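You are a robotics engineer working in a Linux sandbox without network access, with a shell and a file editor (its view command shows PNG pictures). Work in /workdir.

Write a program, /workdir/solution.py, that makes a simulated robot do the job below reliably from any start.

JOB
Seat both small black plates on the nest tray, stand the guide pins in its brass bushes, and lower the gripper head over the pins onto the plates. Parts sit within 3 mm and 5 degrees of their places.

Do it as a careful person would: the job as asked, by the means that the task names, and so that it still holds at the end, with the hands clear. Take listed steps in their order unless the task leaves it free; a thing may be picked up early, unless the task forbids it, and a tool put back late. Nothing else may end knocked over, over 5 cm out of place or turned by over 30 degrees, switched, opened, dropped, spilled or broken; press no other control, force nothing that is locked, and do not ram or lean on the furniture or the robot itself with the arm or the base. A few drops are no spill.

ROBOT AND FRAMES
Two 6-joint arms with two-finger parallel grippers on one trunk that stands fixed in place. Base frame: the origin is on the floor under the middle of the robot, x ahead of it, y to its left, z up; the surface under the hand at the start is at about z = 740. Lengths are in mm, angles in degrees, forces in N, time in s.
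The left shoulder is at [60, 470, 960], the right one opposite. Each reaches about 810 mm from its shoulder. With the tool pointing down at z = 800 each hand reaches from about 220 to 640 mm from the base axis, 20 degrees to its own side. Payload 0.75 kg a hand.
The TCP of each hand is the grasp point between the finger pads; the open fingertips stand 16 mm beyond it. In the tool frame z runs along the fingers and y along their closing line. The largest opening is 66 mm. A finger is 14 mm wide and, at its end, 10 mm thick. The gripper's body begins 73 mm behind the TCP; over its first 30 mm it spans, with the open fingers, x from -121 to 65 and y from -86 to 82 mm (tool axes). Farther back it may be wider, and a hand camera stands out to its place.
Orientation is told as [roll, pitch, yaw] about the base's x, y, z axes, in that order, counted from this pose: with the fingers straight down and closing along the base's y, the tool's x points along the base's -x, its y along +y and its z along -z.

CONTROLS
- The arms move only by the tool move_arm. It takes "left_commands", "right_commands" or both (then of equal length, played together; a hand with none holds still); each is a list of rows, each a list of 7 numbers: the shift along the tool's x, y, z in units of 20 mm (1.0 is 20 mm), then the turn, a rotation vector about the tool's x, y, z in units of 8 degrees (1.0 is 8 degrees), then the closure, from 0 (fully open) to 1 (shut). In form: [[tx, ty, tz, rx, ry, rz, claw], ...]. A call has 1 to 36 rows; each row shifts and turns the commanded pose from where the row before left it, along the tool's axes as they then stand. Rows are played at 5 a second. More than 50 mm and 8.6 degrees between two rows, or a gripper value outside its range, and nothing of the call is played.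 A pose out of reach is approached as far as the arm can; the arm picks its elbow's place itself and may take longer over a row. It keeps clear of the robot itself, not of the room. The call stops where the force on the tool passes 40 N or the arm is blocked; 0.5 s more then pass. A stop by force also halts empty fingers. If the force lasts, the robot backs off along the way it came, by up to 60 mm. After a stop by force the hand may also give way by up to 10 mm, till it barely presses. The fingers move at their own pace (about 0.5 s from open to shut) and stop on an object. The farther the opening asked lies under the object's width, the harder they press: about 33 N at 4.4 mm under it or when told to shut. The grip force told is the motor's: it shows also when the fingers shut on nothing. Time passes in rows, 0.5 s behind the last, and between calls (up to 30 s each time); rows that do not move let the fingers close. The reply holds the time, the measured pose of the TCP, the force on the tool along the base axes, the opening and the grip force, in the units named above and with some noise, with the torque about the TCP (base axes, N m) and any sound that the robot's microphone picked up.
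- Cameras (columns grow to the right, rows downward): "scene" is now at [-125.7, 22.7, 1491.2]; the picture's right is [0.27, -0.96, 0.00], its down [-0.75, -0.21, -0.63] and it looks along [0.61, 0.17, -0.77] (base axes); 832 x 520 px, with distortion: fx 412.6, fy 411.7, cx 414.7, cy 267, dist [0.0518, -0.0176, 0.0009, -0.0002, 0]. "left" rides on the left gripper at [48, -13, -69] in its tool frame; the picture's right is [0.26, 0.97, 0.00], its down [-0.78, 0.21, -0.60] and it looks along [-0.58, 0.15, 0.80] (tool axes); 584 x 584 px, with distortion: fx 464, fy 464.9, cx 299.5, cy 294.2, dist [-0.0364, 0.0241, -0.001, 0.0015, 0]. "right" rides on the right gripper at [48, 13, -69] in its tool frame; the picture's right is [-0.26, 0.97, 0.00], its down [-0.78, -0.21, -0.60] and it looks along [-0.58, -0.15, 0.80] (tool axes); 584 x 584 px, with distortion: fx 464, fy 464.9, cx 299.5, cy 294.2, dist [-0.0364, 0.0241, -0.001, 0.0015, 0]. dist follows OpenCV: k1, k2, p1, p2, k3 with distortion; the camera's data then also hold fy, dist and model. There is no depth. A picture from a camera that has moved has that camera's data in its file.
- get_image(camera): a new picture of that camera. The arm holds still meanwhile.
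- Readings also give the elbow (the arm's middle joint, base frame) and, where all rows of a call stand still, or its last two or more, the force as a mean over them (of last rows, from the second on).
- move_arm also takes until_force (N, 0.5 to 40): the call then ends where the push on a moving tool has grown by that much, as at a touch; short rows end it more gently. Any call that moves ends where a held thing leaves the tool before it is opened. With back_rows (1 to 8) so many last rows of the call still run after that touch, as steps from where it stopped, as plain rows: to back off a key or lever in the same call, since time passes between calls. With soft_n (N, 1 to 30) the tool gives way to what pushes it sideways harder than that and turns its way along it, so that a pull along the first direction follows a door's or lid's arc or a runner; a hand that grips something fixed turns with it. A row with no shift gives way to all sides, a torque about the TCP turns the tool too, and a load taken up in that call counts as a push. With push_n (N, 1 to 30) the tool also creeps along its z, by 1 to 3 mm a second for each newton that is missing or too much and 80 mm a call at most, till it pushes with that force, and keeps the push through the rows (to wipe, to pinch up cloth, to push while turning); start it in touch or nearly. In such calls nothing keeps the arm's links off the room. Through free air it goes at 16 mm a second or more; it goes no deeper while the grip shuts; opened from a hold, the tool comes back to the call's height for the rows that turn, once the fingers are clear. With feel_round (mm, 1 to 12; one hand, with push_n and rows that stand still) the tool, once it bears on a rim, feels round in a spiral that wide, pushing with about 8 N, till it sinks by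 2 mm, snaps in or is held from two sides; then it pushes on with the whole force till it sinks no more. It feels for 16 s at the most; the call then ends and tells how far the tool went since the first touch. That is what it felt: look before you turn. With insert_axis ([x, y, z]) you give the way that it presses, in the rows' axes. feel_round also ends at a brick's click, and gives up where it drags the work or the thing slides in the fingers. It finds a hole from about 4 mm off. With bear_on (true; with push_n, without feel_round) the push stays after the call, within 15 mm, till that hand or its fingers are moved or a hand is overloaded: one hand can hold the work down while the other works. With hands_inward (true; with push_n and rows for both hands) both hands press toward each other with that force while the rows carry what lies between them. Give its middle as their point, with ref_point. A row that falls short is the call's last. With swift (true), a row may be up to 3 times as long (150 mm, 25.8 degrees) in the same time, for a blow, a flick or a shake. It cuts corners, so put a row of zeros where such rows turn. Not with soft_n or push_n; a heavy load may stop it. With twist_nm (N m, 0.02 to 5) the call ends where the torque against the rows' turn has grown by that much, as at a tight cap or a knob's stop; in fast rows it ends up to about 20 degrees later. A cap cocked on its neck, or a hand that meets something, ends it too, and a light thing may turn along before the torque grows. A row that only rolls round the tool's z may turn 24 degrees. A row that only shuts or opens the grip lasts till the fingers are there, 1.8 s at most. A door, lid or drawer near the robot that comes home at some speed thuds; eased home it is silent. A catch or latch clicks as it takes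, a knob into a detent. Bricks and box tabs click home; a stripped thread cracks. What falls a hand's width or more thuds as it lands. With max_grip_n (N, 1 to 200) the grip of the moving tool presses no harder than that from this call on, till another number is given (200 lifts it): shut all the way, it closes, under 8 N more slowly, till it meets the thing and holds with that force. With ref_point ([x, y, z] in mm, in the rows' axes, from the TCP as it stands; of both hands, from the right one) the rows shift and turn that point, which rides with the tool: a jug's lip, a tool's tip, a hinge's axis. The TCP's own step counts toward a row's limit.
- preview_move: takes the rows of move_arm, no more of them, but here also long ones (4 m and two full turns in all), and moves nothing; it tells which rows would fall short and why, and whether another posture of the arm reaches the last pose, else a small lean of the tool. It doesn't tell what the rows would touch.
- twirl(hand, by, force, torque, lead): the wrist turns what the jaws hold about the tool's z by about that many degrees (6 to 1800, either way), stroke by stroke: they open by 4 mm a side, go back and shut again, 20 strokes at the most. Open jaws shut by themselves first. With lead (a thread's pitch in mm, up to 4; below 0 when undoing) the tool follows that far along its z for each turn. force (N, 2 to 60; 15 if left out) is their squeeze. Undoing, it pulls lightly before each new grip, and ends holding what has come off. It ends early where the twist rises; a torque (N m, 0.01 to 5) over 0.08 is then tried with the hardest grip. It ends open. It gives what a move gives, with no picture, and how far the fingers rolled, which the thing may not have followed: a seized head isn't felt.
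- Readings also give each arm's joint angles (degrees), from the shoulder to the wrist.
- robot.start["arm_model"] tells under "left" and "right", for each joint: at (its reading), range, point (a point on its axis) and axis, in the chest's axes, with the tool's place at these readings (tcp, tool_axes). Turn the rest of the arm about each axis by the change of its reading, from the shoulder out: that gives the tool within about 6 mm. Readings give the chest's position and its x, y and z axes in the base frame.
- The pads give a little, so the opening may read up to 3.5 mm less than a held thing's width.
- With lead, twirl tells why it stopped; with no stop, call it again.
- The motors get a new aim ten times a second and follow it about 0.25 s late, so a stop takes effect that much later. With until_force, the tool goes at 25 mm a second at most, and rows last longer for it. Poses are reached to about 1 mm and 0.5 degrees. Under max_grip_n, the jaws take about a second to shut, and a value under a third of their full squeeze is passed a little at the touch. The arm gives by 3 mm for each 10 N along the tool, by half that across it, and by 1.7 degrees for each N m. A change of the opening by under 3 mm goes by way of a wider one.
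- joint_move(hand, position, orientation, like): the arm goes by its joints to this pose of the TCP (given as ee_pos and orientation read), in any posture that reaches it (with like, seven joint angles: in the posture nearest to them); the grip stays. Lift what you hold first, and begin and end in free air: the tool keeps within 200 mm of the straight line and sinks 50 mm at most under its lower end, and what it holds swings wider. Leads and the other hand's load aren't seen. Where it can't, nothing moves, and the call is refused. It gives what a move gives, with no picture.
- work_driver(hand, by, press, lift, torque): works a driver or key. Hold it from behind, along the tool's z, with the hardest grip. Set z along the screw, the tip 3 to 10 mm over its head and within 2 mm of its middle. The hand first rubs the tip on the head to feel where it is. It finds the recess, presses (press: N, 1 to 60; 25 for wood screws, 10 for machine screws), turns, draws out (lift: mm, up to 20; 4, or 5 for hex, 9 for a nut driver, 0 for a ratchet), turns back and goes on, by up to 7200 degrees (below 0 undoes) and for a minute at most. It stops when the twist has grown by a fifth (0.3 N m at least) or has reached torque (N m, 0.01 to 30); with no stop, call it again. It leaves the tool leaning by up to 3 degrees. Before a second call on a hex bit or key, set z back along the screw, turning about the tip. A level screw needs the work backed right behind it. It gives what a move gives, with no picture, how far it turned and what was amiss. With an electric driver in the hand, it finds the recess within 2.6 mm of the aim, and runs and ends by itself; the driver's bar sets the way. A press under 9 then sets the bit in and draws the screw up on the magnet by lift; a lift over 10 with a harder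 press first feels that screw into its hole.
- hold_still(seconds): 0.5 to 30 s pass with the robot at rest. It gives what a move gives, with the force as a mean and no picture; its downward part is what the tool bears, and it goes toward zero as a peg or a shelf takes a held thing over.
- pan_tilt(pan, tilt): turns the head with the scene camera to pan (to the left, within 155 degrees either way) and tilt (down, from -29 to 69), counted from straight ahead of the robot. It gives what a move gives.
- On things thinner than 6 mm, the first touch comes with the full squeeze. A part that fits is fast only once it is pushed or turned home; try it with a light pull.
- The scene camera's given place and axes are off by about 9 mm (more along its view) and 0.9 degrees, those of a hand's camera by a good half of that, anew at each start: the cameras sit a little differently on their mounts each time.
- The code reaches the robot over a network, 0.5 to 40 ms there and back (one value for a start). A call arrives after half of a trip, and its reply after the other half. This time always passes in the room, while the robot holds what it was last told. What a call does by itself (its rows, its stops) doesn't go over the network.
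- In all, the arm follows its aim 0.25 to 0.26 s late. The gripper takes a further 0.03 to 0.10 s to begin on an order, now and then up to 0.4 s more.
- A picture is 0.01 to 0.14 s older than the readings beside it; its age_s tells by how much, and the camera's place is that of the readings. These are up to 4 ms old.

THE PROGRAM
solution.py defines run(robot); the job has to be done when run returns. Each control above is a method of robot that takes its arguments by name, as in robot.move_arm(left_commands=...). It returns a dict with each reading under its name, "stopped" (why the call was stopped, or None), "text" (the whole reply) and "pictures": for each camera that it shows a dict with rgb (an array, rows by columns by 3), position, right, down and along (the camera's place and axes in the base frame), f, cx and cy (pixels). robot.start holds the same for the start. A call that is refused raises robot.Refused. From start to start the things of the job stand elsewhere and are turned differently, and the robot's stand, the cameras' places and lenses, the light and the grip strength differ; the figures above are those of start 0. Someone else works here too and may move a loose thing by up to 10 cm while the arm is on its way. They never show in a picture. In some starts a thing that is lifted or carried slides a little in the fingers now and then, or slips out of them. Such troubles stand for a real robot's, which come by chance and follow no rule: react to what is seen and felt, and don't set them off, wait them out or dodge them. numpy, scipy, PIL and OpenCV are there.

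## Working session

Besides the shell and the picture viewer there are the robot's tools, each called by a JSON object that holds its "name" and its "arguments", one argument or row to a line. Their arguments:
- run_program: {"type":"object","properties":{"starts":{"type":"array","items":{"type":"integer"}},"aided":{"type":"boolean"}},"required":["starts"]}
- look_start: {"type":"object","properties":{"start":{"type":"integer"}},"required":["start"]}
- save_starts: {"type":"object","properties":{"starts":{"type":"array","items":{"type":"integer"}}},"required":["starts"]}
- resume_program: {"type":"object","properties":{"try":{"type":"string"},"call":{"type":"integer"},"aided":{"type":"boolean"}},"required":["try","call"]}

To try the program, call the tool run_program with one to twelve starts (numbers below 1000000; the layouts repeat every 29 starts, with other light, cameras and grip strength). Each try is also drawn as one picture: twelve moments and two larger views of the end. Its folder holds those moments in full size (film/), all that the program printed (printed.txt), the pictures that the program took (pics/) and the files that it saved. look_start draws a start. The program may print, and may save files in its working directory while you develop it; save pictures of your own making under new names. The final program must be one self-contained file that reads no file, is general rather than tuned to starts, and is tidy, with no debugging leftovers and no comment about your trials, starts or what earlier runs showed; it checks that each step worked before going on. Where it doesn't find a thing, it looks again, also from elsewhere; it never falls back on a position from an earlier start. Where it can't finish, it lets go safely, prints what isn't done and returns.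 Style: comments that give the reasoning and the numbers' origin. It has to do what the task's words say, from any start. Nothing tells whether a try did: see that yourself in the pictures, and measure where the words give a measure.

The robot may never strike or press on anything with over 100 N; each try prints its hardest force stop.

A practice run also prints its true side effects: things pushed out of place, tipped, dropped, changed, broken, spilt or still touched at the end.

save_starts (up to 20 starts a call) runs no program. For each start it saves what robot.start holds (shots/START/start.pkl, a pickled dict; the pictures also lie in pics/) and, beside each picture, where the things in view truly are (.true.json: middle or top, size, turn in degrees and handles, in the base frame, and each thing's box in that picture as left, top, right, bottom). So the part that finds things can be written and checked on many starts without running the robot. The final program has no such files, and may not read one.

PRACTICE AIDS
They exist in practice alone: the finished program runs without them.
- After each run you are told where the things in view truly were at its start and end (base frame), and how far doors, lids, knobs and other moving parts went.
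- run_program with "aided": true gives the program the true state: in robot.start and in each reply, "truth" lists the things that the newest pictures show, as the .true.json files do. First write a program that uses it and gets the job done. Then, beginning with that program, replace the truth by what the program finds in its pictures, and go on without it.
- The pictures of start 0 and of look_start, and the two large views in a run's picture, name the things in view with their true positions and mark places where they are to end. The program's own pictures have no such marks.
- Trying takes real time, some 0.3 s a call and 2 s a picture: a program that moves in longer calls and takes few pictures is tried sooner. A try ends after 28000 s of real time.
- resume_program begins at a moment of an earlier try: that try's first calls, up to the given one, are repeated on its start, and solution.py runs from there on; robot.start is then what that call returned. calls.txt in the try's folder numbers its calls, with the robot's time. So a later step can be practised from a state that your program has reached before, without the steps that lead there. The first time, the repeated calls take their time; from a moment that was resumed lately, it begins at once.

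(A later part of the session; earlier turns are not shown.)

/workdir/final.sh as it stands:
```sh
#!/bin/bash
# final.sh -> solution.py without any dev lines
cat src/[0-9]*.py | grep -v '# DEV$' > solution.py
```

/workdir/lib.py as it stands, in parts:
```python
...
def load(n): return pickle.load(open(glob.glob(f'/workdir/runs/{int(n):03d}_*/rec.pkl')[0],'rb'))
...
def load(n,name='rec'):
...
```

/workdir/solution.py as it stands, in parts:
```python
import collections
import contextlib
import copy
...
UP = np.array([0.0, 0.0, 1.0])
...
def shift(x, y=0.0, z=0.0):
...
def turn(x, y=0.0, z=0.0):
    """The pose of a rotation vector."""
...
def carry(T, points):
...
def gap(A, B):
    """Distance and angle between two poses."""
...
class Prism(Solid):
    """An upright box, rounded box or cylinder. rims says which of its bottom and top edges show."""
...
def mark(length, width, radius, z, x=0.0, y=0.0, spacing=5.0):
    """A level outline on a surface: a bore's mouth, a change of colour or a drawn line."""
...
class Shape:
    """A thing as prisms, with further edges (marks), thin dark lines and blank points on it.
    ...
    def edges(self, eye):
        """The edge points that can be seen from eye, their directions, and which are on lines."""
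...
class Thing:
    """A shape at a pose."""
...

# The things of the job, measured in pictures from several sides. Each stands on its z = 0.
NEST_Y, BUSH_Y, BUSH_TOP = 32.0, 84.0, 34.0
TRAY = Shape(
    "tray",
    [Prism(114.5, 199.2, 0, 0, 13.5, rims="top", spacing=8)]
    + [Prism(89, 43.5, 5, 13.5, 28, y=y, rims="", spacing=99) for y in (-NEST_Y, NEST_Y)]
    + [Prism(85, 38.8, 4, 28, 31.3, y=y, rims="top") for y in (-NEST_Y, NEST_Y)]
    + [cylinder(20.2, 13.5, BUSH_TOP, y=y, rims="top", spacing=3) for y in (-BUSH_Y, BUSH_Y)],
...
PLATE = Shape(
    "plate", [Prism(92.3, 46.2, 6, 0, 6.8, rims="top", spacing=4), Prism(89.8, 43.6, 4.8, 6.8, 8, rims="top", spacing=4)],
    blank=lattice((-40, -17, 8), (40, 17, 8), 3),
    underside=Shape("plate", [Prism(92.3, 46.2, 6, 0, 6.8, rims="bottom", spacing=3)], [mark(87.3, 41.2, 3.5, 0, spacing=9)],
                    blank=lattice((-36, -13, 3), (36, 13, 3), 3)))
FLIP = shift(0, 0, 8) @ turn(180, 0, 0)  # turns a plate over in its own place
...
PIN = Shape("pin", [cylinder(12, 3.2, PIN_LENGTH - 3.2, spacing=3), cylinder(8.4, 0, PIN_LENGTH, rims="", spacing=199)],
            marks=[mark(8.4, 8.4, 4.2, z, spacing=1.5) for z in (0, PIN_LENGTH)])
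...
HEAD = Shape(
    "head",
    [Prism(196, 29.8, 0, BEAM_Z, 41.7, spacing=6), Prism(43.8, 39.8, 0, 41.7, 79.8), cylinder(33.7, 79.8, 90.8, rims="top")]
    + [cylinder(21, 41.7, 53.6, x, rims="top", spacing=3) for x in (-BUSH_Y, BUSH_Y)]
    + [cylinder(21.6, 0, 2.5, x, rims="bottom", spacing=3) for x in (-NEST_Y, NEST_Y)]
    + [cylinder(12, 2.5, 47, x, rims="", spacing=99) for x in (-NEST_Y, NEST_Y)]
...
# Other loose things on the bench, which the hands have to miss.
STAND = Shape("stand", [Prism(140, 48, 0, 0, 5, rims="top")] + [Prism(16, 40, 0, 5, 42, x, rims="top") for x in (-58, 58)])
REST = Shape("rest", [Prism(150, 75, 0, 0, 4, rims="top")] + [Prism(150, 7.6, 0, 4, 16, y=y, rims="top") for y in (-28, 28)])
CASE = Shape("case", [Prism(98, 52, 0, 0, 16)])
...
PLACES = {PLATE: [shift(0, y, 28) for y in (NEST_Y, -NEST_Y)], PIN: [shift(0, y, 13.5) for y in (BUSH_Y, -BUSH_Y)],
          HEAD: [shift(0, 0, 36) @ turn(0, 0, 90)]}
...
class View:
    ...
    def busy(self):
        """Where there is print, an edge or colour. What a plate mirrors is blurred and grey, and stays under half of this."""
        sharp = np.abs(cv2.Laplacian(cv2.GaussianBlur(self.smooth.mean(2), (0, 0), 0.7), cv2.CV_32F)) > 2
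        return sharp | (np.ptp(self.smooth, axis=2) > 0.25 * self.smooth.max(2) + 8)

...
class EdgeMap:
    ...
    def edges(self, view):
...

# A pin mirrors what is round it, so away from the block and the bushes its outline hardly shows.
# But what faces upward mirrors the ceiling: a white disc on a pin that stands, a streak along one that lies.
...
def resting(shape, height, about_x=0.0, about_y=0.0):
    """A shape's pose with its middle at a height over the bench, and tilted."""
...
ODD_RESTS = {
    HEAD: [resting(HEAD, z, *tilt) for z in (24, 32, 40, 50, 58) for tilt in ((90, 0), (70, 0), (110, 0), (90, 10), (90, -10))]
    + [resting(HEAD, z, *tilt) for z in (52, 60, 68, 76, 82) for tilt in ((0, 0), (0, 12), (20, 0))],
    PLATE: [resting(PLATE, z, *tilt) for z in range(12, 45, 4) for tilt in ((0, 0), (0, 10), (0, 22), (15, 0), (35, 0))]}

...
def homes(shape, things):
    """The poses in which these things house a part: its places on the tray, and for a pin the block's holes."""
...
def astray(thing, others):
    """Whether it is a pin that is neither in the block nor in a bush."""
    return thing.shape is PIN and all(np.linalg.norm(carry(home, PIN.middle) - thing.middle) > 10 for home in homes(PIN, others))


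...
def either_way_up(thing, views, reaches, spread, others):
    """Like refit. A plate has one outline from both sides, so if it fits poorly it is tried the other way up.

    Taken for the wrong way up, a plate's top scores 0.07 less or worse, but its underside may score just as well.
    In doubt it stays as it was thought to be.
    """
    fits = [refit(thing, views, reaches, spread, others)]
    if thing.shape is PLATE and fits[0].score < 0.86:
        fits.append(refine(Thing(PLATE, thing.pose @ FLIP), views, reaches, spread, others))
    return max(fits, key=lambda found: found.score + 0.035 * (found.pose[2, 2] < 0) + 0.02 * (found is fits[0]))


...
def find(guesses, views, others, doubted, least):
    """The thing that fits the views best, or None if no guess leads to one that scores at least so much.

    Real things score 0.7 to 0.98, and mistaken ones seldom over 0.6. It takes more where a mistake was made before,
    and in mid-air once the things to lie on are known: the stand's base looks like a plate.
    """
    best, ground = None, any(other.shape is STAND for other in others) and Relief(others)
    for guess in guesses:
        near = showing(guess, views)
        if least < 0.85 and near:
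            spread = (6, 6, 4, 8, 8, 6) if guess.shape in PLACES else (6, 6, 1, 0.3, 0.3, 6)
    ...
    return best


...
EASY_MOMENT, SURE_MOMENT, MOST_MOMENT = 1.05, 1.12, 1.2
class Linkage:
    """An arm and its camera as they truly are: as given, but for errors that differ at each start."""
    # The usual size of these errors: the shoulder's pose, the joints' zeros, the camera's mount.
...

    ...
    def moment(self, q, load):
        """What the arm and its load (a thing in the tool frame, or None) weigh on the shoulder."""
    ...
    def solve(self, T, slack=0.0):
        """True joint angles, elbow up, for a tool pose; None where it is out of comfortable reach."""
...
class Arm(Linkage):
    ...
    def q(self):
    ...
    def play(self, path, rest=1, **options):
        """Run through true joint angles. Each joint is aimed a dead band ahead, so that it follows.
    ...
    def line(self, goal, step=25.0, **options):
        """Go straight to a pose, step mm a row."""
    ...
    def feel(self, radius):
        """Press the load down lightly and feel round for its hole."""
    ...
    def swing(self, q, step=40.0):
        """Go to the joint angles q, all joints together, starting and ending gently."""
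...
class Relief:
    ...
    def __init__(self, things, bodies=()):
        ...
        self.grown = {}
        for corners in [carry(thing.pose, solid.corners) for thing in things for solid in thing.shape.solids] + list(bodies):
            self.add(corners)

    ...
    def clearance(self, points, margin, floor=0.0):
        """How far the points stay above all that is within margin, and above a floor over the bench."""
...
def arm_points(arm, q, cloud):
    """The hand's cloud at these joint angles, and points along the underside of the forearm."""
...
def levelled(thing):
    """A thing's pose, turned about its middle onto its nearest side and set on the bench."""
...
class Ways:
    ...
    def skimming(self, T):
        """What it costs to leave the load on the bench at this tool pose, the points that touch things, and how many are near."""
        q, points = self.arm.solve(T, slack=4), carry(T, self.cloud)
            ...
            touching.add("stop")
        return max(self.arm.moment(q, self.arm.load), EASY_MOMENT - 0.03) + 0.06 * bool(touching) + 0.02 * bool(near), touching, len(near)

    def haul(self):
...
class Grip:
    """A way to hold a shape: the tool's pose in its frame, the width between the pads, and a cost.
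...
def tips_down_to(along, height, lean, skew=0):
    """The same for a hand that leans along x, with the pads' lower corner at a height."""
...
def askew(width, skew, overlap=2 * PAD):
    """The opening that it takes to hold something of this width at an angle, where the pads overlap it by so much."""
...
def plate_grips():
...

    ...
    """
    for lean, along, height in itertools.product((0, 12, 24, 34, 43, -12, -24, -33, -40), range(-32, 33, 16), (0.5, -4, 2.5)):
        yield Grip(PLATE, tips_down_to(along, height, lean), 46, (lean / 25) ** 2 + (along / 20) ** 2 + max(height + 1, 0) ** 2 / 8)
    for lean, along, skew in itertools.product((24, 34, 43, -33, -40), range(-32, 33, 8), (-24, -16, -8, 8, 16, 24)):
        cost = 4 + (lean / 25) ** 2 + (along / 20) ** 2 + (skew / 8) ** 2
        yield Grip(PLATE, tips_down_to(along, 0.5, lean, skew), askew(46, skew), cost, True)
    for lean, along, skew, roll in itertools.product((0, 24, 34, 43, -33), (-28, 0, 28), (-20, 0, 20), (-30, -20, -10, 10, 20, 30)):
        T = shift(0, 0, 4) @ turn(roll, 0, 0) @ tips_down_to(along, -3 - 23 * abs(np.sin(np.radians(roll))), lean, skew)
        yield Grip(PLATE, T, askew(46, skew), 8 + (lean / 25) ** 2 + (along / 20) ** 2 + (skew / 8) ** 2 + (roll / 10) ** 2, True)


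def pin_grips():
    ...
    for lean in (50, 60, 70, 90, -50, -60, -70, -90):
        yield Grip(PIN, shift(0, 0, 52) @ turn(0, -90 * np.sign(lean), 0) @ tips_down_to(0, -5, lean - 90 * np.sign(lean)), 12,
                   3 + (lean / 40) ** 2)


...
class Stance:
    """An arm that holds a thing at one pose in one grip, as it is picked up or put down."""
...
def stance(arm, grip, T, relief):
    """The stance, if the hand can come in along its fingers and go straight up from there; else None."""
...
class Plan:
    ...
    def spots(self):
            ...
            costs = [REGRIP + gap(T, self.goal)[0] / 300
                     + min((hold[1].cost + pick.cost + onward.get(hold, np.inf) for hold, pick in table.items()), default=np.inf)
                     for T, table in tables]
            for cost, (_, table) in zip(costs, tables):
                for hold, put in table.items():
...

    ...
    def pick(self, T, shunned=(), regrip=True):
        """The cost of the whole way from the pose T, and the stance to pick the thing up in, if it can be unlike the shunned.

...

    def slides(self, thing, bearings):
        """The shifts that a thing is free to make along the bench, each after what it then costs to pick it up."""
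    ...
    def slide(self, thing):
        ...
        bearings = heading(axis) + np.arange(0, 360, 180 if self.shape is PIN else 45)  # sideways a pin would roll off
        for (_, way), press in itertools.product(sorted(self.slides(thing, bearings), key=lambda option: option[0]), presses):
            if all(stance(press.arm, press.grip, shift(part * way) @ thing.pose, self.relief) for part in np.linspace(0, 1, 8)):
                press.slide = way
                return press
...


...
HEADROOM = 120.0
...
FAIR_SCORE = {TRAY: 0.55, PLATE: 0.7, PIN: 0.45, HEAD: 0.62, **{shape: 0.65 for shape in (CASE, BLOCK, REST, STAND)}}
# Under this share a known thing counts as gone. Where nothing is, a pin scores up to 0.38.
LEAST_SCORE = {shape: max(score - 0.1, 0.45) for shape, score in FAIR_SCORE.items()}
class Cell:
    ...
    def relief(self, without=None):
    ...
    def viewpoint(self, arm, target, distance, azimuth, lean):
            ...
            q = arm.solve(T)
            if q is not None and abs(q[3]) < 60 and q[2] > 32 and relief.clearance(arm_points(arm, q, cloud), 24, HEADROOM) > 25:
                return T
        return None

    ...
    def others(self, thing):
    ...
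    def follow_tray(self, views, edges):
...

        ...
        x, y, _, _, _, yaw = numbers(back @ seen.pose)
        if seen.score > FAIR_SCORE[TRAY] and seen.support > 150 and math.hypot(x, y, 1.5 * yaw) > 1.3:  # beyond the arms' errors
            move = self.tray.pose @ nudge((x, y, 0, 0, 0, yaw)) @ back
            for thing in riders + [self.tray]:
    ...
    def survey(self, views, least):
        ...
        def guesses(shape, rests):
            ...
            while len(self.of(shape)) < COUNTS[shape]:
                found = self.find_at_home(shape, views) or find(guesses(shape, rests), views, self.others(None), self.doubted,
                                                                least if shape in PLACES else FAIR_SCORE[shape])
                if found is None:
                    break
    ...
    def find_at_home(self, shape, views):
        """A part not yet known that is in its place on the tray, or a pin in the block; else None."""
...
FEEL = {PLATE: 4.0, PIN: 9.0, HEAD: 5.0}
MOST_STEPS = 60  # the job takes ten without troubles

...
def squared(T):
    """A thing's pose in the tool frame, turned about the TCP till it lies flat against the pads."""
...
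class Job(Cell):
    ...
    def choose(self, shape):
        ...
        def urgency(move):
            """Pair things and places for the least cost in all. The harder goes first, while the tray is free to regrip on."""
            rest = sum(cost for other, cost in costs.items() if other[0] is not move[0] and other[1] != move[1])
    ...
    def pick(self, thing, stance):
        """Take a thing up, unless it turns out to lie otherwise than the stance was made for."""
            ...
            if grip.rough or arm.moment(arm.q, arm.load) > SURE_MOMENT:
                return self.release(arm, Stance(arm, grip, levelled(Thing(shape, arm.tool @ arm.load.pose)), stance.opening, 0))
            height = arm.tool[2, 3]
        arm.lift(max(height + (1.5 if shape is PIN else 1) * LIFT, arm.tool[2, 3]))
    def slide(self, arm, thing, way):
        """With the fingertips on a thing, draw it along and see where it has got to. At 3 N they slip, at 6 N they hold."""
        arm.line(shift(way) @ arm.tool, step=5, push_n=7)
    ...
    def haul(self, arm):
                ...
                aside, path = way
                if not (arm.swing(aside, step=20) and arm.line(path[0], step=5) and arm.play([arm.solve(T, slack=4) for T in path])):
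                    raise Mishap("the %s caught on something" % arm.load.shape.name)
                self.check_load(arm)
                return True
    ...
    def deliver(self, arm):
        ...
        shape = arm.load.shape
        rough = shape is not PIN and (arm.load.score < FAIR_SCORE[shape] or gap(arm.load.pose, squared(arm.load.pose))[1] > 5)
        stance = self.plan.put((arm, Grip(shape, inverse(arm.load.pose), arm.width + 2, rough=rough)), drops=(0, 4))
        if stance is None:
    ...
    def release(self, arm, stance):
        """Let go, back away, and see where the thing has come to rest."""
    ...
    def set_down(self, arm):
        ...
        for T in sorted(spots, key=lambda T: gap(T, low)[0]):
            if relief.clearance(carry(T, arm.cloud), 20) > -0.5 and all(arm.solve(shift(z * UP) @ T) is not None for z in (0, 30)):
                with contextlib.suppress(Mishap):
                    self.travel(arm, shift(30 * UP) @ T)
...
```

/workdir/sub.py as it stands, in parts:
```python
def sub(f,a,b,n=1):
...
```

```bash
cd /workdir && cat sub.py && cat > /tmp/e.py <<'EOF'
from sub import *
sub('10_geom','import collections\n','''"""Seats two plates on the nest tray, stands two guide pins in its bushes, and lowers the gripper head over them.

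The parts have about 1 mm of play, but the arms' readings are off by several mm and degrees. So:
1. The scene camera finds the tray roughly. Each hand camera then sees it from several sides, which gives
   the tray's pose and the errors of that arm and camera.
2. The parts and their neighbours are found by fitting the edges of their shapes to the hands' pictures.
3. For each part a hand, a grip and a free way are planned, with a new grip on the way where it takes one.
4. A part is looked at just before it is gripped, in the fingers, and after it is let go. It is set down by feel.
5. After any trouble the bench is looked over again, and the work goes on at the first step that isn't done.
"""
import collections
''')
sub('14_things','''    "plate", [Prism(92.3, 46.2, 6, 0, 6.8, rims="top", spacing=4), Prism(89.8, 43.6, 4.8, 6.8, 8, rims="top", spacing=4)],
''','''    "plate",
    [Prism(92.3, 46.2, 6, 0, 6.8, rims="top", spacing=4), Prism(89.8, 43.6, 4.8, 6.8, 8, rims="top", spacing=4)],
''')
sub('14_things','''    underside=Shape("plate", [Prism(92.3, 46.2, 6, 0, 6.8, rims="bottom", spacing=3)], [mark(87.3, 41.2, 3.5, 0, spacing=9)],
                    blank=''','''    underside=Shape("plate", [Prism(92.3, 46.2, 6, 0, 6.8, rims="bottom", spacing=3)],
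                    marks=[mark(87.3, 41.2, 3.5, 0, spacing=9)], blank=''')
sub('14_things','''rims="top")] + [Prism(150, 7.6''','''rims="top")]
             + [Prism(150, 7.6''')
sub('14_things','''rims="top")] + [Prism(16, 40''','''rims="top")]
              + [Prism(16, 40''')
sub('14_things','# The things of the job, measured','# ---------------------------------------------------------------- the things of the job\n\n# Their sizes are measured')
sub('16_vision','"""Where there is print, an edge or colour. What a plate mirrors is blurred and grey, and stays under half of this."""',
 '"""Where there is print, an edge or colour. What a plate mirrors is too blurred and grey to count."""')
sub('17_gleam','# A pin mirrors what is round it, so away','# ---------------------------------------------------------------- pins that lie about\n\n# A pin mirrors what is round it, so away')
sub('17z_find','''    HEAD: [resting(HEAD, z, *tilt) for z in (24, 32, 40, 50, 58) for tilt in ((90, 0), (70, 0), (110, 0), (90, 10), (90, -10))]
''','''    HEAD: [resting(HEAD, z, *tilt) for z in (24, 32, 40, 50, 58)
           for tilt in ((90, 0), (70, 0), (110, 0), (90, 10), (90, -10))]
''')
sub('17z_find','''    return thing.shape is PIN and all(np.linalg.norm(carry(home, PIN.middle) - thing.middle) > 10 for home in homes(PIN, others))''',
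'''    return thing.shape is PIN and all(np.linalg.norm(carry(home, PIN.middle) - thing.middle) > 10
                                      for home in homes(PIN, others))''')
sub('17z_find','''    Taken for the wrong way up, a plate's top scores 0.07 less or worse, but its underside may score just as well.
    In doubt it stays as it was thought to be.''','''    The top's bevel passes poorly for the underside's rim, but that rim passes well for the bevel, so
    upside down gets a head start. In doubt the plate stays as it was thought to be.''')
sub('17z_find','''    Real things score 0.7 to 0.98, and mistaken ones seldom over 0.6. It takes more where a mistake was made before,
    and in mid-air once the things to lie on are known: the stand's base looks like a plate.''',
'''    It takes a higher score where a find has just proved false, and in mid-air once the things to lie on
    are known: the stand's base looks like a plate.''')
sub('19_linkage','as given, but for errors that differ at each start.','as given, but for errors that calibration has to find.')
sub('30_room','''        for corners in [carry(thing.pose, solid.corners) for thing in things for solid in thing.shape.solids] + list(bodies):
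''','''        solids = [carry(thing.pose, solid.corners) for thing in things for solid in thing.shape.solids]
        for corners in solids + list(bodies):
''')
sub('30_room','"""What it costs to leave the load on the bench at this tool pose, the points that touch things, and how many are near."""',
 '"""The cost of leaving the load at this tool pose, its points that touch things, and how many are near them."""')
sub('30_room','''        return max(self.arm.moment(q, self.arm.load), EASY_MOMENT - 0.03) + 0.06 * bool(touching) + 0.02 * bool(near), touching, len(near)
''','''        moment = max(self.arm.moment(q, self.arm.load), EASY_MOMENT - 0.03)
        return moment + 0.06 * bool(touching) + 0.02 * bool(near), touching, len(near)
''')
sub('35_plan','''    for lean, along, height in itertools.product((0, 12, 24, 34, 43, -12, -24, -33, -40), range(-32, 33, 16), (0.5, -4, 2.5)):
        yield Grip(PLATE, tips_down_to(along, height, lean), 46, (lean / 25) ** 2 + (along / 20) ** 2 + max(height + 1, 0) ** 2 / 8)
''','''    leans = 0, 12, 24, 34, 43, -12, -24, -33, -40
    for lean, along, height in itertools.product(leans, range(-32, 33, 16), (0.5, -4, 2.5)):
        cost = (lean / 25) ** 2 + (along / 20) ** 2 + max(height + 1, 0) ** 2 / 8
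        yield Grip(PLATE, tips_down_to(along, height, lean), 46, cost)
''')
sub('35_plan','''    for lean, along, skew, roll in itertools.product((0, 24, 34, 43, -33), (-28, 0, 28), (-20, 0, 20), (-30, -20, -10, 10, 20, 30)):
''','''    rolls = -30, -20, -10, 10, 20, 30
    for lean, along, skew, roll in itertools.product((0, 24, 34, 43, -33), (-28, 0, 28), (-20, 0, 20), rolls):
''')
sub('35_plan','''        yield Grip(PLATE, T, askew(46, skew), 8 + (lean / 25) ** 2 + (along / 20) ** 2 + (skew / 8) ** 2 + (roll / 10) ** 2, True)
''','''        cost = 8 + (lean / 25) ** 2 + (along / 20) ** 2 + (skew / 8) ** 2 + (roll / 10) ** 2
        yield Grip(PLATE, T, askew(46, skew), cost, True)
''')
sub('35_plan','''        yield Grip(PIN, shift(0, 0, 52) @ turn(0, -90 * np.sign(lean), 0) @ tips_down_to(0, -5, lean - 90 * np.sign(lean)), 12,
                   3 + (lean / 40) ** 2)
''','''        T = shift(0, 0, 52) @ turn(0, -90 * np.sign(lean), 0) @ tips_down_to(0, -5, lean - 90 * np.sign(lean))
        yield Grip(PIN, T, 12, 3 + (lean / 40) ** 2)
''')
sub('35_plan','''                     + min((hold[1].cost + pick.cost + onward.get(hold, np.inf) for hold, pick in table.items()), default=np.inf)
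''','''                     + min((hold[1].cost + pick.cost + onward.get(hold, np.inf) for hold, pick in table.items()),
                           default=np.inf)
''')
sub('35_plan','"""The cost of the whole way from the pose T, and the stance to pick the thing up in, if it can be unlike the shunned.',
 '"""The cost of the whole way from the pose T, and the stance to pick the thing up in, unlike the shunned ones.')
sub('35_plan','''        for (_, way), press in itertools.product(sorted(self.slides(thing, bearings), key=lambda option: option[0]), presses):
            if all(stance(press.arm, press.grip, shift(part * way) @ thing.pose, self.relief) for part in np.linspace(0, 1, 8)):
''','''        slides = sorted(self.slides(thing, bearings), key=lambda option: option[0])
        for (_, way), press in itertools.product(slides, presses):
            if all(stance(press.arm, press.grip, shift(t * way) @ thing.pose, self.relief) for t in np.linspace(0, 1, 8)):
''')
sub('40_cell','''            if q is not None and abs(q[3]) < 60 and q[2] > 32 and relief.clearance(arm_points(arm, q, cloud), 24, HEADROOM) > 25:
''','''            easy = q is not None and abs(q[3]) < 60 and q[2] > 32
            if easy and relief.clearance(arm_points(arm, q, cloud), 24, HEADROOM) > 25:
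''')
sub('40_cell','''        if seen.score > FAIR_SCORE[TRAY] and seen.support > 150 and math.hypot(x, y, 1.5 * yaw) > 1.3:  # beyond the arms' errors
''','''        moved = math.hypot(x, y, 1.5 * yaw) > 1.3  # beyond the arms' errors
        if moved and seen.score > FAIR_SCORE[TRAY] and seen.support > 150:
''')
sub('40_cell','''                found = self.find_at_home(shape, views) or find(guesses(shape, rests), views, self.others(None), self.doubted,
                                                                least if shape in PLACES else FAIR_SCORE[shape])
''','''                needed = least if shape in PLACES else FAIR_SCORE[shape]
                found = (self.find_at_home(shape, views)
                         or find(guesses(shape, rests), views, self.others(None), self.doubted, needed))
''')
sub('40_cell','# Under this share a known thing counts as gone. Where nothing is, a pin scores up to 0.38.',
 "# Under this share a known thing counts as gone. The mat's print alone can bear out a third of a pin's edges.")
sub('50_job','"""Pair things and places for the least cost in all. The harder goes first, while the tray is free to regrip on."""',
 '"""Pair things and places at the least cost. The harder goes first, while the tray is free to regrip on."""')
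sub('50_job','''                return self.release(arm, Stance(arm, grip, levelled(Thing(shape, arm.tool @ arm.load.pose)), stance.opening, 0))
''','''                lying = levelled(Thing(shape, arm.tool @ arm.load.pose))
                return self.release(arm, Stance(arm, grip, lying, stance.opening, 0))
''')
sub('50_job','''                if not (arm.swing(aside, step=20) and arm.line(path[0], step=5) and arm.play([arm.solve(T, slack=4) for T in path])):
''','''                if not (arm.swing(aside, step=20) and arm.line(path[0], step=5)
                        and arm.play([arm.solve(T, slack=4) for T in path])):
''')
sub('50_job','''        rough = shape is not PIN and (arm.load.score < FAIR_SCORE[shape] or gap(arm.load.pose, squared(arm.load.pose))[1] > 5)
''','''        crooked = gap(arm.load.pose, squared(arm.load.pose))[1] > 5
        rough = shape is not PIN and (crooked or arm.load.score < FAIR_SCORE[shape])
''')
sub('50_job','''            if relief.clearance(carry(T, arm.cloud), 20) > -0.5 and all(arm.solve(shift(z * UP) @ T) is not None for z in (0, 30)):
''','''            free = relief.clearance(carry(T, arm.cloud), 20) > -0.5
            if free and all(arm.solve(shift(z * UP) @ T) is not None for z in (0, 30)):
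''')
sub('50_job','"""With the fingertips on a thing, draw it along and see where it has got to. At 3 N they slip, at 6 N they hold."""',
 '"""Draw a thing along under the fingertips, pressed just hard enough to hold, and see where it has got to."""')
sub('50_job','MOST_STEPS = 60  # the job takes ten without troubles','MOST_STEPS = 60  # five picks and five deliveries, and ample room for new grips and troubles')
EOF
PYTHONPATH=.:$PYTHONPATH python /tmp/e.py && ./final.sh && awk 'length>124{print NR": "$0}' solution.py | cut -c1-175; python -c "import solution" ; grep -n -i -E "start|trial|earlier|before|\brun" solution.py | grep -E '#|"""' | cut -c1-170
```

```text
def sub(f,a,b,n=1):
    f='/workdir/src/'+f.replace('.py','')+'.py' if '/' not in f else f
    s=open(f).read(); assert s.count(a)>=1,(f,a); open(f,'w').write(s.replace(a,b) if n==0 else s.replace(a,b,n))
def between(f,a,b,new):
    f='/workdir/src/'+f.replace('.py','')+'.py' if '/' not in f else f
    s=open(f).read(); i=s.index(a); j=s.index(b,i) if b else len(s); open(f,'w').write(s[:i]+new+s[j:])
93:    """T turned the shortest way, about its origin, so that its z runs along axis."""
782:# Lengths and joint ranges are those of robot.start["arm_model"].
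919:        """Run through true joint angles. Each joint is aimed a dead band ahead, so that it follows.
1029:        """Go to the joint angles q, all joints together, starting and ending gently."""
1756:# The head is lined up once more before it lands, as it has 2 mm of play on the pins.
```

```bash
cd /workdir && cp solution.py /tmp/final_v1.py && md5sum solution.py
```

```text
b8ba2abc85e3c5e8a5bd3163e0da506b  solution.py
```

{"name": "run_program", "arguments": {
  "starts": [1011,1012,1013,1014,1016,1018]
}}

```text
start 1011: the program ran to its end; ended at 708 s after 307 calls; force stops 0; side effects: none; picture: runs/049_start1011/film.png
truly, at the start (base frame, mm): small black plate middle [452.0, 58.0, 760.0], turned -89.0 degrees; guide pin middle [317.0, -12.0, 792.0], turned -88.0 degrees; small black plate middle [545.0, -56.0, 744.0], turned 16.0 degrees; guide pin middle [367.0, -10.0, 792.0], turned -88.0 degrees; gripper head middle [396.0, -110.0, 785.0], turned 5.0 degrees; nest tray middle [315.0, 140.0, 757.0], turned -90.0 degrees; parking stand middle [555.0, 145.0, 761.0], turned -90.0 degrees; ribbed rest middle [452.0, 18.0, 748.0], turned -89.0 degrees; pin block middle [342.0, -11.0, 752.0], turned -88.0 degrees; red plug middle [392.0, 351.0, 746.0], turned -90.0 degrees; blue plug middle [324.0, 351.0, 746.0], turned -90.0 degrees; case middle [320.0, -205.0, 748.0], turned -87.0 degrees; yellow plug middle [256.0, 351.0, 746.0], turned -90.0 degrees; case middle [440.0, -205.0, 748.0], turned -92.0 degrees; blue plug middle [358.0, 441.0, 746.0], turned -90.0 degrees; red plug middle [426.0, 441.0, 746.0], turned -90.0 degrees
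truly, at the end (base frame, mm): small black plate middle [315.0, 172.0, 772.0], turned 90.0 degrees; guide pin middle [315.0, 56.0, 801.0], turned -81.0 degrees; small black plate middle [315.0, 108.0, 772.0], turned -90.0 degrees; guide pin middle [315.0, 224.0, 801.0], turned 105.0 degrees; gripper head middle [316.0, 141.0, 821.0], turned 90.0 degrees; brown mailer middle [353.0, -515.0, 741.0], turned -90.0 degrees; brown mailer front wall middle [279.0, -515.0, 741.0], turned to 0.0 degrees (shut 90.0, open 0.0); blue plug middle [358.0, 441.0, 746.0], turned -90.0 degrees; yellow plug middle [290.0, 441.0, 746.0], turned -90.0 degrees; brown mailer back wall middle [428.0, -515.0, 741.0], turned to -0.0 degrees (shut 90.0, open 0.0); brown mailer right front ear middle [280.0, -615.0, 741.0], turned to -0.0 degrees (shut 90.0, open 0.0); brown mailer right outer wall middle [353.0, -628.0, 741.0], turned to -0.0 degrees (shut 90.0, open 0.0); red plug middle [426.0, 441.0, 746.0], turned -90.0 degrees; brown mailer left front ear middle [280.0, -415.0, 741.0], turned to -0.0 degrees (shut 90.0, open 0.0); brown mailer left outer wall middle [353.0, -402.0, 741.0], turned to -0.0 degrees (shut 90.0, open 0.0); brown mailer right back ear middle [426.0, -615.0, 741.0], turned to 0.0 degrees (shut 90.0, open 0.0)
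truly, parts that move: brown mailer left inner wall turns from 90 (shut) to 0 (open) degrees: -0 at the start, -0 to -0 on the way, -0 at the end; brown mailer front wall turns from 90 (shut) to 0 (open) degrees: 0 at the start, 0 to 0 on the way, 0 at the end; brown mailer back wall turns from 90 (shut) to 0 (open) degrees: -0 at the start, -0 to -0 on the way, -0 at the end; brown mailer right front ear turns from 90 (shut) to 0 (open) degrees: -0 at the start, -0 to -0 on the way, -0 at the end; brown mailer right outer wall turns from 90 (shut) to 0 (open) degrees: -0 at the start, -0 to -0 on the way, -0 at the end; brown mailer left front ear turns from 90 (shut) to 0 (open) degrees: -0 at the start, -0 to -0 on the way, -0 at the end; brown mailer left outer wall turns from 90 (shut) to 0 (open) degrees: -0 at the start, -0 to -0 on the way, -0 at the end; brown mailer right back ear turns from 90 (shut) to 0 (open) degrees: 0 at the start, 0 to 0 on the way, 0 at the end
Trouble: the plate slipped out of the fingers.
The plates are seated, the pins stand in the bushes, and the head rests on the plates.

start 1012: the program ran to its end; ended at 676 s after 323 calls; force stops 0; side effects: none; picture: runs/049_start1012/film.png
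truly, at the start (base frame, mm): small black plate middle [584.0, -98.0, 744.0], turned -99.0 degrees; guide pin middle [288.0, -124.0, 792.0], turned -92.0 degrees; small black plate middle [423.0, -212.0, 744.0], turned -72.0 degrees; guide pin middle [338.0, -126.0, 792.0], turned -92.0 degrees; gripper head middle [440.0, 68.0, 760.0], turned 126.0 degrees; case middle [440.0, -305.0, 748.0], turned -92.0 degrees; case middle [320.0, -305.0, 748.0], turned -87.0 degrees; nest tray middle [315.0, 40.0, 757.0], turned -90.0 degrees; brown mailer left inner wall middle [353.0, -439.0, 741.0], turned to -0.0 degrees (shut 90.0, open 0.0); pin block middle [313.0, -125.0, 752.0], turned -92.0 degrees; ribbed rest middle [455.0, -85.0, 748.0], turned -90.0 degrees; brown mailer left wall top middle [353.0, -470.0, 741.0], turned to -0.0 degrees (shut 90.0, open 0.0); brown mailer left back ear middle [426.0, -515.0, 741.0], turned to 0.0 degrees (shut 90.0, open 0.0); brown mailer left outer wall middle [353.0, -502.0, 741.0], turned to -0.0 degrees (shut 90.0, open 0.0); yellow plug middle [256.0, 251.0, 746.0], turned -90.0 degrees; brown mailer left lid wing middle [500.0, -522.0, 741.0], turned to 0.0 degrees (shut 90.0, open 0.0)
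truly, at the end (base frame, mm): small black plate middle [315.0, 72.0, 772.0], turned -90.0 degrees; guide pin middle [315.0, -44.0, 801.0], turned -91.0 degrees; small black plate middle [315.0, 8.0, 772.0], turned 90.0 degrees; guide pin middle [315.0, 125.0, 801.0], turned -153.0 degrees; gripper head middle [314.0, 41.0, 821.0], turned -90.0 degrees; brown mailer left outer wall middle [353.0, -502.0, 741.0], turned to -0.0 degrees (shut 90.0, open 0.0); brown mailer left wall top middle [353.0, -470.0, 741.0], turned to -0.0 degrees (shut 90.0, open 0.0); brown mailer left front ear middle [280.0, -515.0, 741.0], turned to -0.0 degrees (shut 90.0, open 0.0); brown mailer left inner wall middle [353.0, -439.0, 741.0], turned to -0.0 degrees (shut 90.0, open 0.0); brown mailer left back ear middle [426.0, -515.0, 741.0], turned to 0.0 degrees (shut 90.0, open 0.0); brown mailer middle [353.0, -615.0, 741.0], turned -90.0 degrees; brown mailer front wall middle [279.0, -615.0, 741.0], turned to 0.0 degrees (shut 90.0, open 0.0); brown mailer back wall middle [428.0, -615.0, 741.0], turned to -0.0 degrees (shut 90.0, open 0.0); brown mailer left lid wing middle [500.0, -522.0, 741.0], turned to 0.0 degrees (shut 90.0, open 0.0); blue plug middle [358.0, 341.0, 746.0], turned -90.0 degrees; yellow plug middle [290.0, 341.0, 746.0], turned -90.0 degrees
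truly, parts that move: brown mailer left inner wall turns from 90 (shut) to 0 (open) degrees: -0 at the start, -0 to -0 on the way, -0 at the end; brown mailer left wall top turns from 90 (shut) to 0 (open) degrees: -0 at the start, -0 to -0 on the way, -0 at the end; brown mailer left back ear turns from 90 (shut) to 0 (open) degrees: 0 at the start, 0 to 0 on the way, 0 at the end; brown mailer left outer wall turns from 90 (shut) to 0 (open) degrees: -0 at the start, -0 to -0 on the way, -0 at the end; brown mailer left lid wing turns from 90 (shut) to 0 (open) degrees: 0 at the start, 0 to 0 on the way, 0 at the end; brown mailer left front ear turns from 90 (shut) to 0 (open) degrees: -0 at the start, -0 to -0 on the way, -0 at the end; brown mailer front wall turns from 90 (shut) to 0 (open) degrees: 0 at the start, 0 to 0 on the way, 0 at the end; brown mailer back wall turns from 90 (shut) to 0 (open) degrees: -0 at the start, -0 to -0 on the way, -0 at the end
Trouble: the fingers didn't get hold of the plate.
The plates are seated, the pins stand in the bushes, and the head rests on the plates.

start 1013: the program ran to its end; ended at 609 s after 254 calls; force stops 0; side effects: none; picture: runs/049_start1013/film.png
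truly, at the start (base frame, mm): small black plate middle [442.0, 119.0, 744.0], turned -165.0 degrees; guide pin middle [302.0, -76.0, 792.0], turned -85.0 degrees; small black plate middle [379.0, -172.0, 744.0], turned -180.0 degrees; guide pin middle [351.0, -71.0, 792.0], turned -85.0 degrees; gripper head middle [632.0, 143.0, 785.0], turned -143.0 degrees; nest tray middle [315.0, 90.0, 757.0], turned -90.0 degrees; pin block middle [327.0, -73.0, 752.0], turned -85.0 degrees; red plug middle [392.0, 302.0, 746.0], turned -90.0 degrees; blue plug middle [324.0, 302.0, 746.0], turned -90.0 degrees; yellow plug middle [256.0, 302.0, 746.0], turned -90.0 degrees; case middle [320.0, -255.0, 748.0], turned -87.0 degrees; ribbed rest middle [455.0, -35.0, 748.0], turned -90.0 degrees; parking stand middle [555.0, 95.0, 761.0], turned -90.0 degrees; case middle [440.0, -255.0, 748.0], turned -92.0 degrees; blue plug middle [358.0, 392.0, 746.0], turned -90.0 degrees; red plug middle [426.0, 392.0, 746.0], turned -90.0 degrees
truly, at the end (base frame, mm): small black plate middle [315.0, 122.0, 772.0], turned -90.0 degrees; guide pin middle [315.0, 175.0, 801.0], turned -1.0 degrees; small black plate middle [315.0, 58.0, 772.0], turned 90.0 degrees; guide pin middle [315.0, 7.0, 801.0], turned -91.0 degrees; gripper head middle [315.0, 92.0, 821.0], turned -90.0 degrees; brown mailer middle [353.0, -565.0, 741.0], turned -90.0 degrees; brown mailer front wall middle [279.0, -565.0, 741.0], turned to 0.0 degrees (shut 90.0, open 0.0); brown mailer left outer wall middle [353.0, -452.0, 741.0], turned to -0.0 degrees (shut 90.0, open 0.0); brown mailer left front ear middle [280.0, -465.0, 741.0], turned to -0.0 degrees (shut 90.0, open 0.0); brown mailer left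 wall top middle [353.0, -420.0, 741.0], turned to -0.0 degrees (shut 90.0, open 0.0); brown mailer back wall middle [428.0, -565.0, 741.0], turned to -0.0 degrees (shut 90.0, open 0.0); brown mailer left back ear middle [426.0, -465.0, 741.0], turned to 0.0 degrees (shut 90.0, open 0.0); yellow plug middle [290.0, 392.0, 746.0], turned -90.0 degrees; blue plug middle [358.0, 392.0, 746.0], turned -90.0 degrees; brown mailer left inner wall middle [353.0, -389.0, 741.0], turned to -0.0 degrees (shut 90.0, open 0.0); brown mailer right front ear middle [280.0, -664.0, 741.0], turned to -0.0 degrees (shut 90.0, open 0.0)
truly, parts that move: brown mailer front wall turns from 90 (shut) to 0 (open) degrees: 0 at the start, 0 to 0 on the way, 0 at the end; brown mailer left outer wall turns from 90 (shut) to 0 (open) degrees: -0 at the start, -0 to -0 on the way, -0 at the end; brown mailer left front ear turns from 90 (shut) to 0 (open) degrees: -0 at the start, -0 to -0 on the way, -0 at the end; brown mailer left wall top turns from 90 (shut) to 0 (open) degrees: -0 at the start, -0 to -0 on the way, -0 at the end; brown mailer back wall turns from 90 (shut) to 0 (open) degrees: -0 at the start, -0 to -0 on the way, -0 at the end; brown mailer left back ear turns from 90 (shut) to 0 (open) degrees: 0 at the start, 0 to 0 on the way, 0 at the end; brown mailer left inner wall turns from 90 (shut) to 0 (open) degrees: -0 at the start, -0 to -0 on the way, -0 at the end; brown mailer right front ear turns from 90 (shut) to 0 (open) degrees: -0 at the start, -0 to -0 on the way, -0 at the end
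The plates are seated, the pins stand in the bushes, and the head rests on the plates.

start 1014: the program ran to its end; ended at 708 s after 324 calls; force stops 0; side effects: none; picture: runs/049_start1014/film.png
truly, at the start (base frame, mm): small black plate middle [485.0, 78.0, 746.0], turned 161.0 degrees; guide pin middle [320.0, -143.0, 792.0], turned -53.0 degrees; small black plate middle [540.0, -43.0, 756.0], turned -23.0 degrees; guide pin middle [360.0, -113.0, 792.0], turned -53.0 degrees; gripper head middle [708.0, 197.0, 760.0], turned -33.0 degrees; pin block middle [340.0, -128.0, 752.0], turned -53.0 degrees; nest tray middle [365.0, 90.0, 757.0], turned -90.0 degrees; case middle [370.0, -255.0, 748.0], turned -87.0 degrees; yellow plug middle [306.0, 301.0, 746.0], turned -90.0 degrees; blue plug middle [374.0, 301.0, 746.0], turned -90.0 degrees; ribbed rest middle [497.0, -41.0, 748.0], turned -86.0 degrees; red plug middle [442.0, 301.0, 746.0], turned -90.0 degrees; case middle [490.0, -255.0, 748.0], turned -92.0 degrees; yellow plug middle [340.0, 391.0, 746.0], turned -90.0 degrees; blue plug middle [408.0, 391.0, 746.0], turned -90.0 degrees
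truly, at the end (base frame, mm): small black plate middle [365.0, 122.0, 772.0], turned -90.0 degrees; guide pin middle [365.0, 6.0, 801.0], turned -63.0 degrees; small black plate middle [365.0, 58.0, 772.0], turned -90.0 degrees; guide pin middle [364.0, 174.0, 801.0], turned 32.0 degrees; gripper head middle [364.0, 90.0, 821.0], turned -90.0 degrees; brown mailer front wall middle [329.0, -565.0, 741.0], turned to 0.0 degrees (shut 90.0, open 0.0); brown mailer left front ear middle [330.0, -465.0, 741.0], turned to -0.0 degrees (shut 90.0, open 0.0); brown mailer middle [403.0, -565.0, 741.0], turned -90.0 degrees; brown mailer left outer wall middle [403.0, -452.0, 741.0], turned to -0.0 degrees (shut 90.0, open 0.0); yellow plug middle [340.0, 391.0, 746.0], turned -90.0 degrees; brown mailer left wall top middle [403.0, -420.0, 741.0], turned to -0.0 degrees (shut 90.0, open 0.0); blue plug middle [408.0, 391.0, 746.0], turned -90.0 degrees; brown mailer right front ear middle [330.0, -665.0, 741.0], turned to -0.0 degrees (shut 90.0, open 0.0); brown mailer left inner wall middle [403.0, -389.0, 741.0], turned to -0.0 degrees (shut 90.0, open 0.0); brown mailer back wall middle [478.0, -565.0, 741.0], turned to -0.0 degrees (shut 90.0, open 0.0); brown mailer left back ear middle [476.0, -465.0, 741.0], turned to 0.0 degrees (shut 90.0, open 0.0)
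truly, parts that move: brown mailer front wall turns from 90 (shut) to 0 (open) degrees: 0 at the start, 0 to 0 on the way, 0 at the end; brown mailer left front ear turns from 90 (shut) to 0 (open) degrees: -0 at the start, -0 to -0 on the way, -0 at the end; brown mailer left outer wall turns from 90 (shut) to 0 (open) degrees: -0 at the start, -0 to -0 on the way, -0 at the end; brown mailer left wall top turns from 90 (shut) to 0 (open) degrees: -0 at the start, -0 to -0 on the way, -0 at the end; brown mailer right front ear turns from 90 (shut) to 0 (open) degrees: -0 at the start, -0 to -0 on the way, -0 at the end; brown mailer left inner wall turns from 90 (shut) to 0 (open) degrees: -0 at the start, -0 to -0 on the way, -0 at the end; brown mailer back wall turns from 90 (shut) to 0 (open) degrees: -0 at the start, -0 to -0 on the way, -0 at the end; brown mailer left back ear turns from 90 (shut) to 0 (open) degrees: 0 at the start, 0 to 0 on the way, 0 at the end
The plates are seated, the pins stand in the bushes, and the head rests on the plates.

start 1016: the program ran to its end; ended at 638 s after 272 calls; force stops 0; side effects: none; picture: runs/049_start1016/film.png
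truly, at the start (base frame, mm): small black plate middle [440.0, 177.0, 744.0], turned -21.0 degrees; guide pin middle [285.0, -30.0, 792.0], turned -71.0 degrees; small black plate middle [500.0, -63.0, 758.0], turned -162.0 degrees; guide pin middle [333.0, -14.0, 792.0], turned -71.0 degrees; gripper head middle [615.0, 159.0, 793.0], turned -90.0 degrees; nest tray middle [315.0, 140.0, 757.0], turned -90.0 degrees; red plug middle [392.0, 352.0, 746.0], turned -90.0 degrees; blue plug middle [324.0, 352.0, 746.0], turned -90.0 degrees; yellow plug middle [256.0, 352.0, 746.0], turned -90.0 degrees; pin block middle [309.0, -22.0, 752.0], turned -71.0 degrees; parking stand middle [589.0, 102.0, 761.0], turned -99.0 degrees; ribbed rest middle [467.0, -36.0, 748.0], turned -80.0 degrees; case middle [320.0, -205.0, 748.0], turned -87.0 degrees; blue plug middle [358.0, 442.0, 746.0], turned -90.0 degrees; red plug middle [426.0, 442.0, 746.0], turned -90.0 degrees; yellow plug middle [290.0, 442.0, 746.0], turned -90.0 degrees
truly, at the end (base frame, mm): small black plate middle [315.0, 172.0, 772.0], turned 90.0 degrees; guide pin middle [315.0, 56.0, 801.0], turned 90.0 degrees; small black plate middle [315.0, 108.0, 772.0], turned 90.0 degrees; guide pin middle [315.0, 224.0, 801.0], turned 89.0 degrees; gripper head middle [314.0, 141.0, 821.0], turned 90.0 degrees; brown mailer middle [353.0, -515.0, 741.0], turned -90.0 degrees; brown mailer front wall middle [279.0, -515.0, 741.0], turned to 0.0 degrees (shut 90.0, open 0.0); blue plug middle [358.0, 442.0, 746.0], turned -90.0 degrees; yellow plug middle [290.0, 442.0, 746.0], turned -90.0 degrees; brown mailer back wall middle [428.0, -515.0, 741.0], turned to -0.0 degrees (shut 90.0, open 0.0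); red plug middle [426.0, 442.0, 746.0], turned -90.0 degrees; brown mailer right front ear middle [280.0, -614.0, 741.0], turned to -0.0 degrees (shut 90.0, open 0.0); brown mailer right outer wall middle [353.0, -627.0, 741.0], turned to -0.0 degrees (shut 90.0, open 0.0); brown mailer left front ear middle [280.0, -415.0, 741.0], turned to -0.0 degrees (shut 90.0, open 0.0); brown mailer left outer wall middle [353.0, -402.0, 741.0], turned to -0.0 degrees (shut 90.0, open 0.0); brown mailer right back ear middle [426.0, -614.0, 741.0], turned to 0.0 degrees (shut 90.0, open 0.0)
truly, parts that move: brown mailer front wall turns from 90 (shut) to 0 (open) degrees: 0 at the start, 0 to 0 on the way, 0 at the end; brown mailer back wall turns from 90 (shut) to 0 (open) degrees: -0 at the start, -0 to -0 on the way, -0 at the end; brown mailer right front ear turns from 90 (shut) to 0 (open) degrees: -0 at the start, -0 to -0 on the way, -0 at the end; brown mailer right outer wall turns from 90 (shut) to 0 (open) degrees: -0 at the start, -0 to -0 on the way, -0 at the end; brown mailer left front ear turns from 90 (shut) to 0 (open) degrees: -0 at the start, -0 to -0 on the way, -0 at the end; brown mailer left outer wall turns from 90 (shut) to 0 (open) degrees: -0 at the start, -0 to -0 on the way, -0 at the end; brown mailer right back ear turns from 90 (shut) to 0 (open) degrees: 0 at the start, 0 to 0 on the way, 0 at the end; brown mailer right wall top turns from 90 (shut) to 0 (open) degrees: -0 at the start, -0 to -0 on the way, -0 at the end
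The plates are seated, the pins stand in the bushes, and the head rests on the plates.

start 1018: the program ran to its end; ended at 722 s after 300 calls; force stops 0; side effects: none; picture: runs/049_start1018/film.png
truly, at the start (base frame, mm): small black plate middle [510.0, 149.0, 752.0], turned -179.0 degrees; guide pin middle [337.0, 27.0, 792.0], turned -79.0 degrees; small black plate middle [504.0, -91.0, 752.0], turned -113.0 degrees; guide pin middle [386.0, 37.0, 792.0], turned -79.0 degrees; gripper head middle [606.0, 98.0, 793.0], turned -78.0 degrees; pin block middle [362.0, 32.0, 752.0], turned -79.0 degrees; case middle [484.0, -197.0, 748.0], turned -55.0 degrees; ribbed rest middle [499.0, 54.0, 748.0], turned -88.0 degrees; nest tray middle [365.0, 190.0, 757.0], turned -90.0 degrees; brown mailer left inner wall middle [403.0, -289.0, 741.0], turned to -0.0 degrees (shut 90.0, open 0.0); case middle [586.0, -134.0, 748.0], turned -60.0 degrees; brown mailer left wall top middle [403.0, -320.0, 741.0], turned to -0.0 degrees (shut 90.0, open 0.0); blue plug middle [374.0, 401.0, 746.0], turned -90.0 degrees; yellow plug middle [306.0, 401.0, 746.0], turned -90.0 degrees; brown mailer left outer wall middle [403.0, -352.0, 741.0], turned to -0.0 degrees (shut 90.0, open 0.0); brown mailer left front ear middle [330.0, -365.0, 741.0], turned to -0.0 degrees (shut 90.0, open 0.0)
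truly, at the end (base frame, mm): small black plate middle [365.0, 158.0, 772.0], turned 90.0 degrees; guide pin middle [365.0, 106.0, 801.0], turned 97.0 degrees; small black plate middle [365.0, 222.0, 772.0], turned 90.0 degrees; guide pin middle [365.0, 274.0, 801.0], turned 90.0 degrees; gripper head middle [365.0, 190.0, 821.0], turned -90.0 degrees; yellow plug middle [340.0, 491.0, 746.0], turned -90.0 degrees; brown mailer right front ear middle [330.0, -565.0, 741.0], turned to -0.0 degrees (shut 90.0, open 0.0); brown mailer front wall middle [329.0, -465.0, 741.0], turned to 0.0 degrees (shut 90.0, open 0.0); blue plug middle [408.0, 491.0, 746.0], turned -90.0 degrees; brown mailer middle [403.0, -465.0, 741.0], turned -90.0 degrees; brown mailer right outer wall middle [403.0, -578.0, 741.0], turned to -0.0 degrees (shut 90.0, open 0.0); yellow plug middle [306.0, 401.0, 746.0], turned -90.0 degrees; brown mailer right wall top middle [403.0, -610.0, 741.0], turned to -0.0 degrees (shut 90.0, open 0.0); blue plug middle [374.0, 401.0, 746.0], turned -90.0 degrees; brown mailer right inner wall middle [403.0, -641.0, 741.0], turned to -0.0 degrees (shut 90.0, open 0.0); red plug middle [476.0, 491.0, 746.0], turned -90.0 degrees
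truly, parts that move: brown mailer left inner wall turns from 90 (shut) to 0 (open) degrees: -0 at the start, -0 to -0 on the way, -0 at the end; brown mailer left wall top turns from 90 (shut) to 0 (open) degrees: -0 at the start, -0 to -0 on the way, -0 at the end; brown mailer left outer wall turns from 90 (shut) to 0 (open) degrees: -0 at the start, -0 to -0 on the way, -0 at the end; brown mailer left front ear turns from 90 (shut) to 0 (open) degrees: -0 at the start, -0 to -0 on the way, -0 at the end; brown mailer right front ear turns from 90 (shut) to 0 (open) degrees: -0 at the start, -0 to -0 on the way, -0 at the end; brown mailer front wall turns from 90 (shut) to 0 (open) degrees: 0 at the start, 0 to 0 on the way, 0 at the end; brown mailer right outer wall turns from 90 (shut) to 0 (open) degrees: -0 at the start, -0 to -0 on the way, -0 at the end; brown mailer right wall top turns from 90 (shut) to 0 (open) degrees: -0 at the start, -0 to -0 on the way, -0 at the end
The plates are seated, the pins stand in the bushes, and the head rests on the plates.
```

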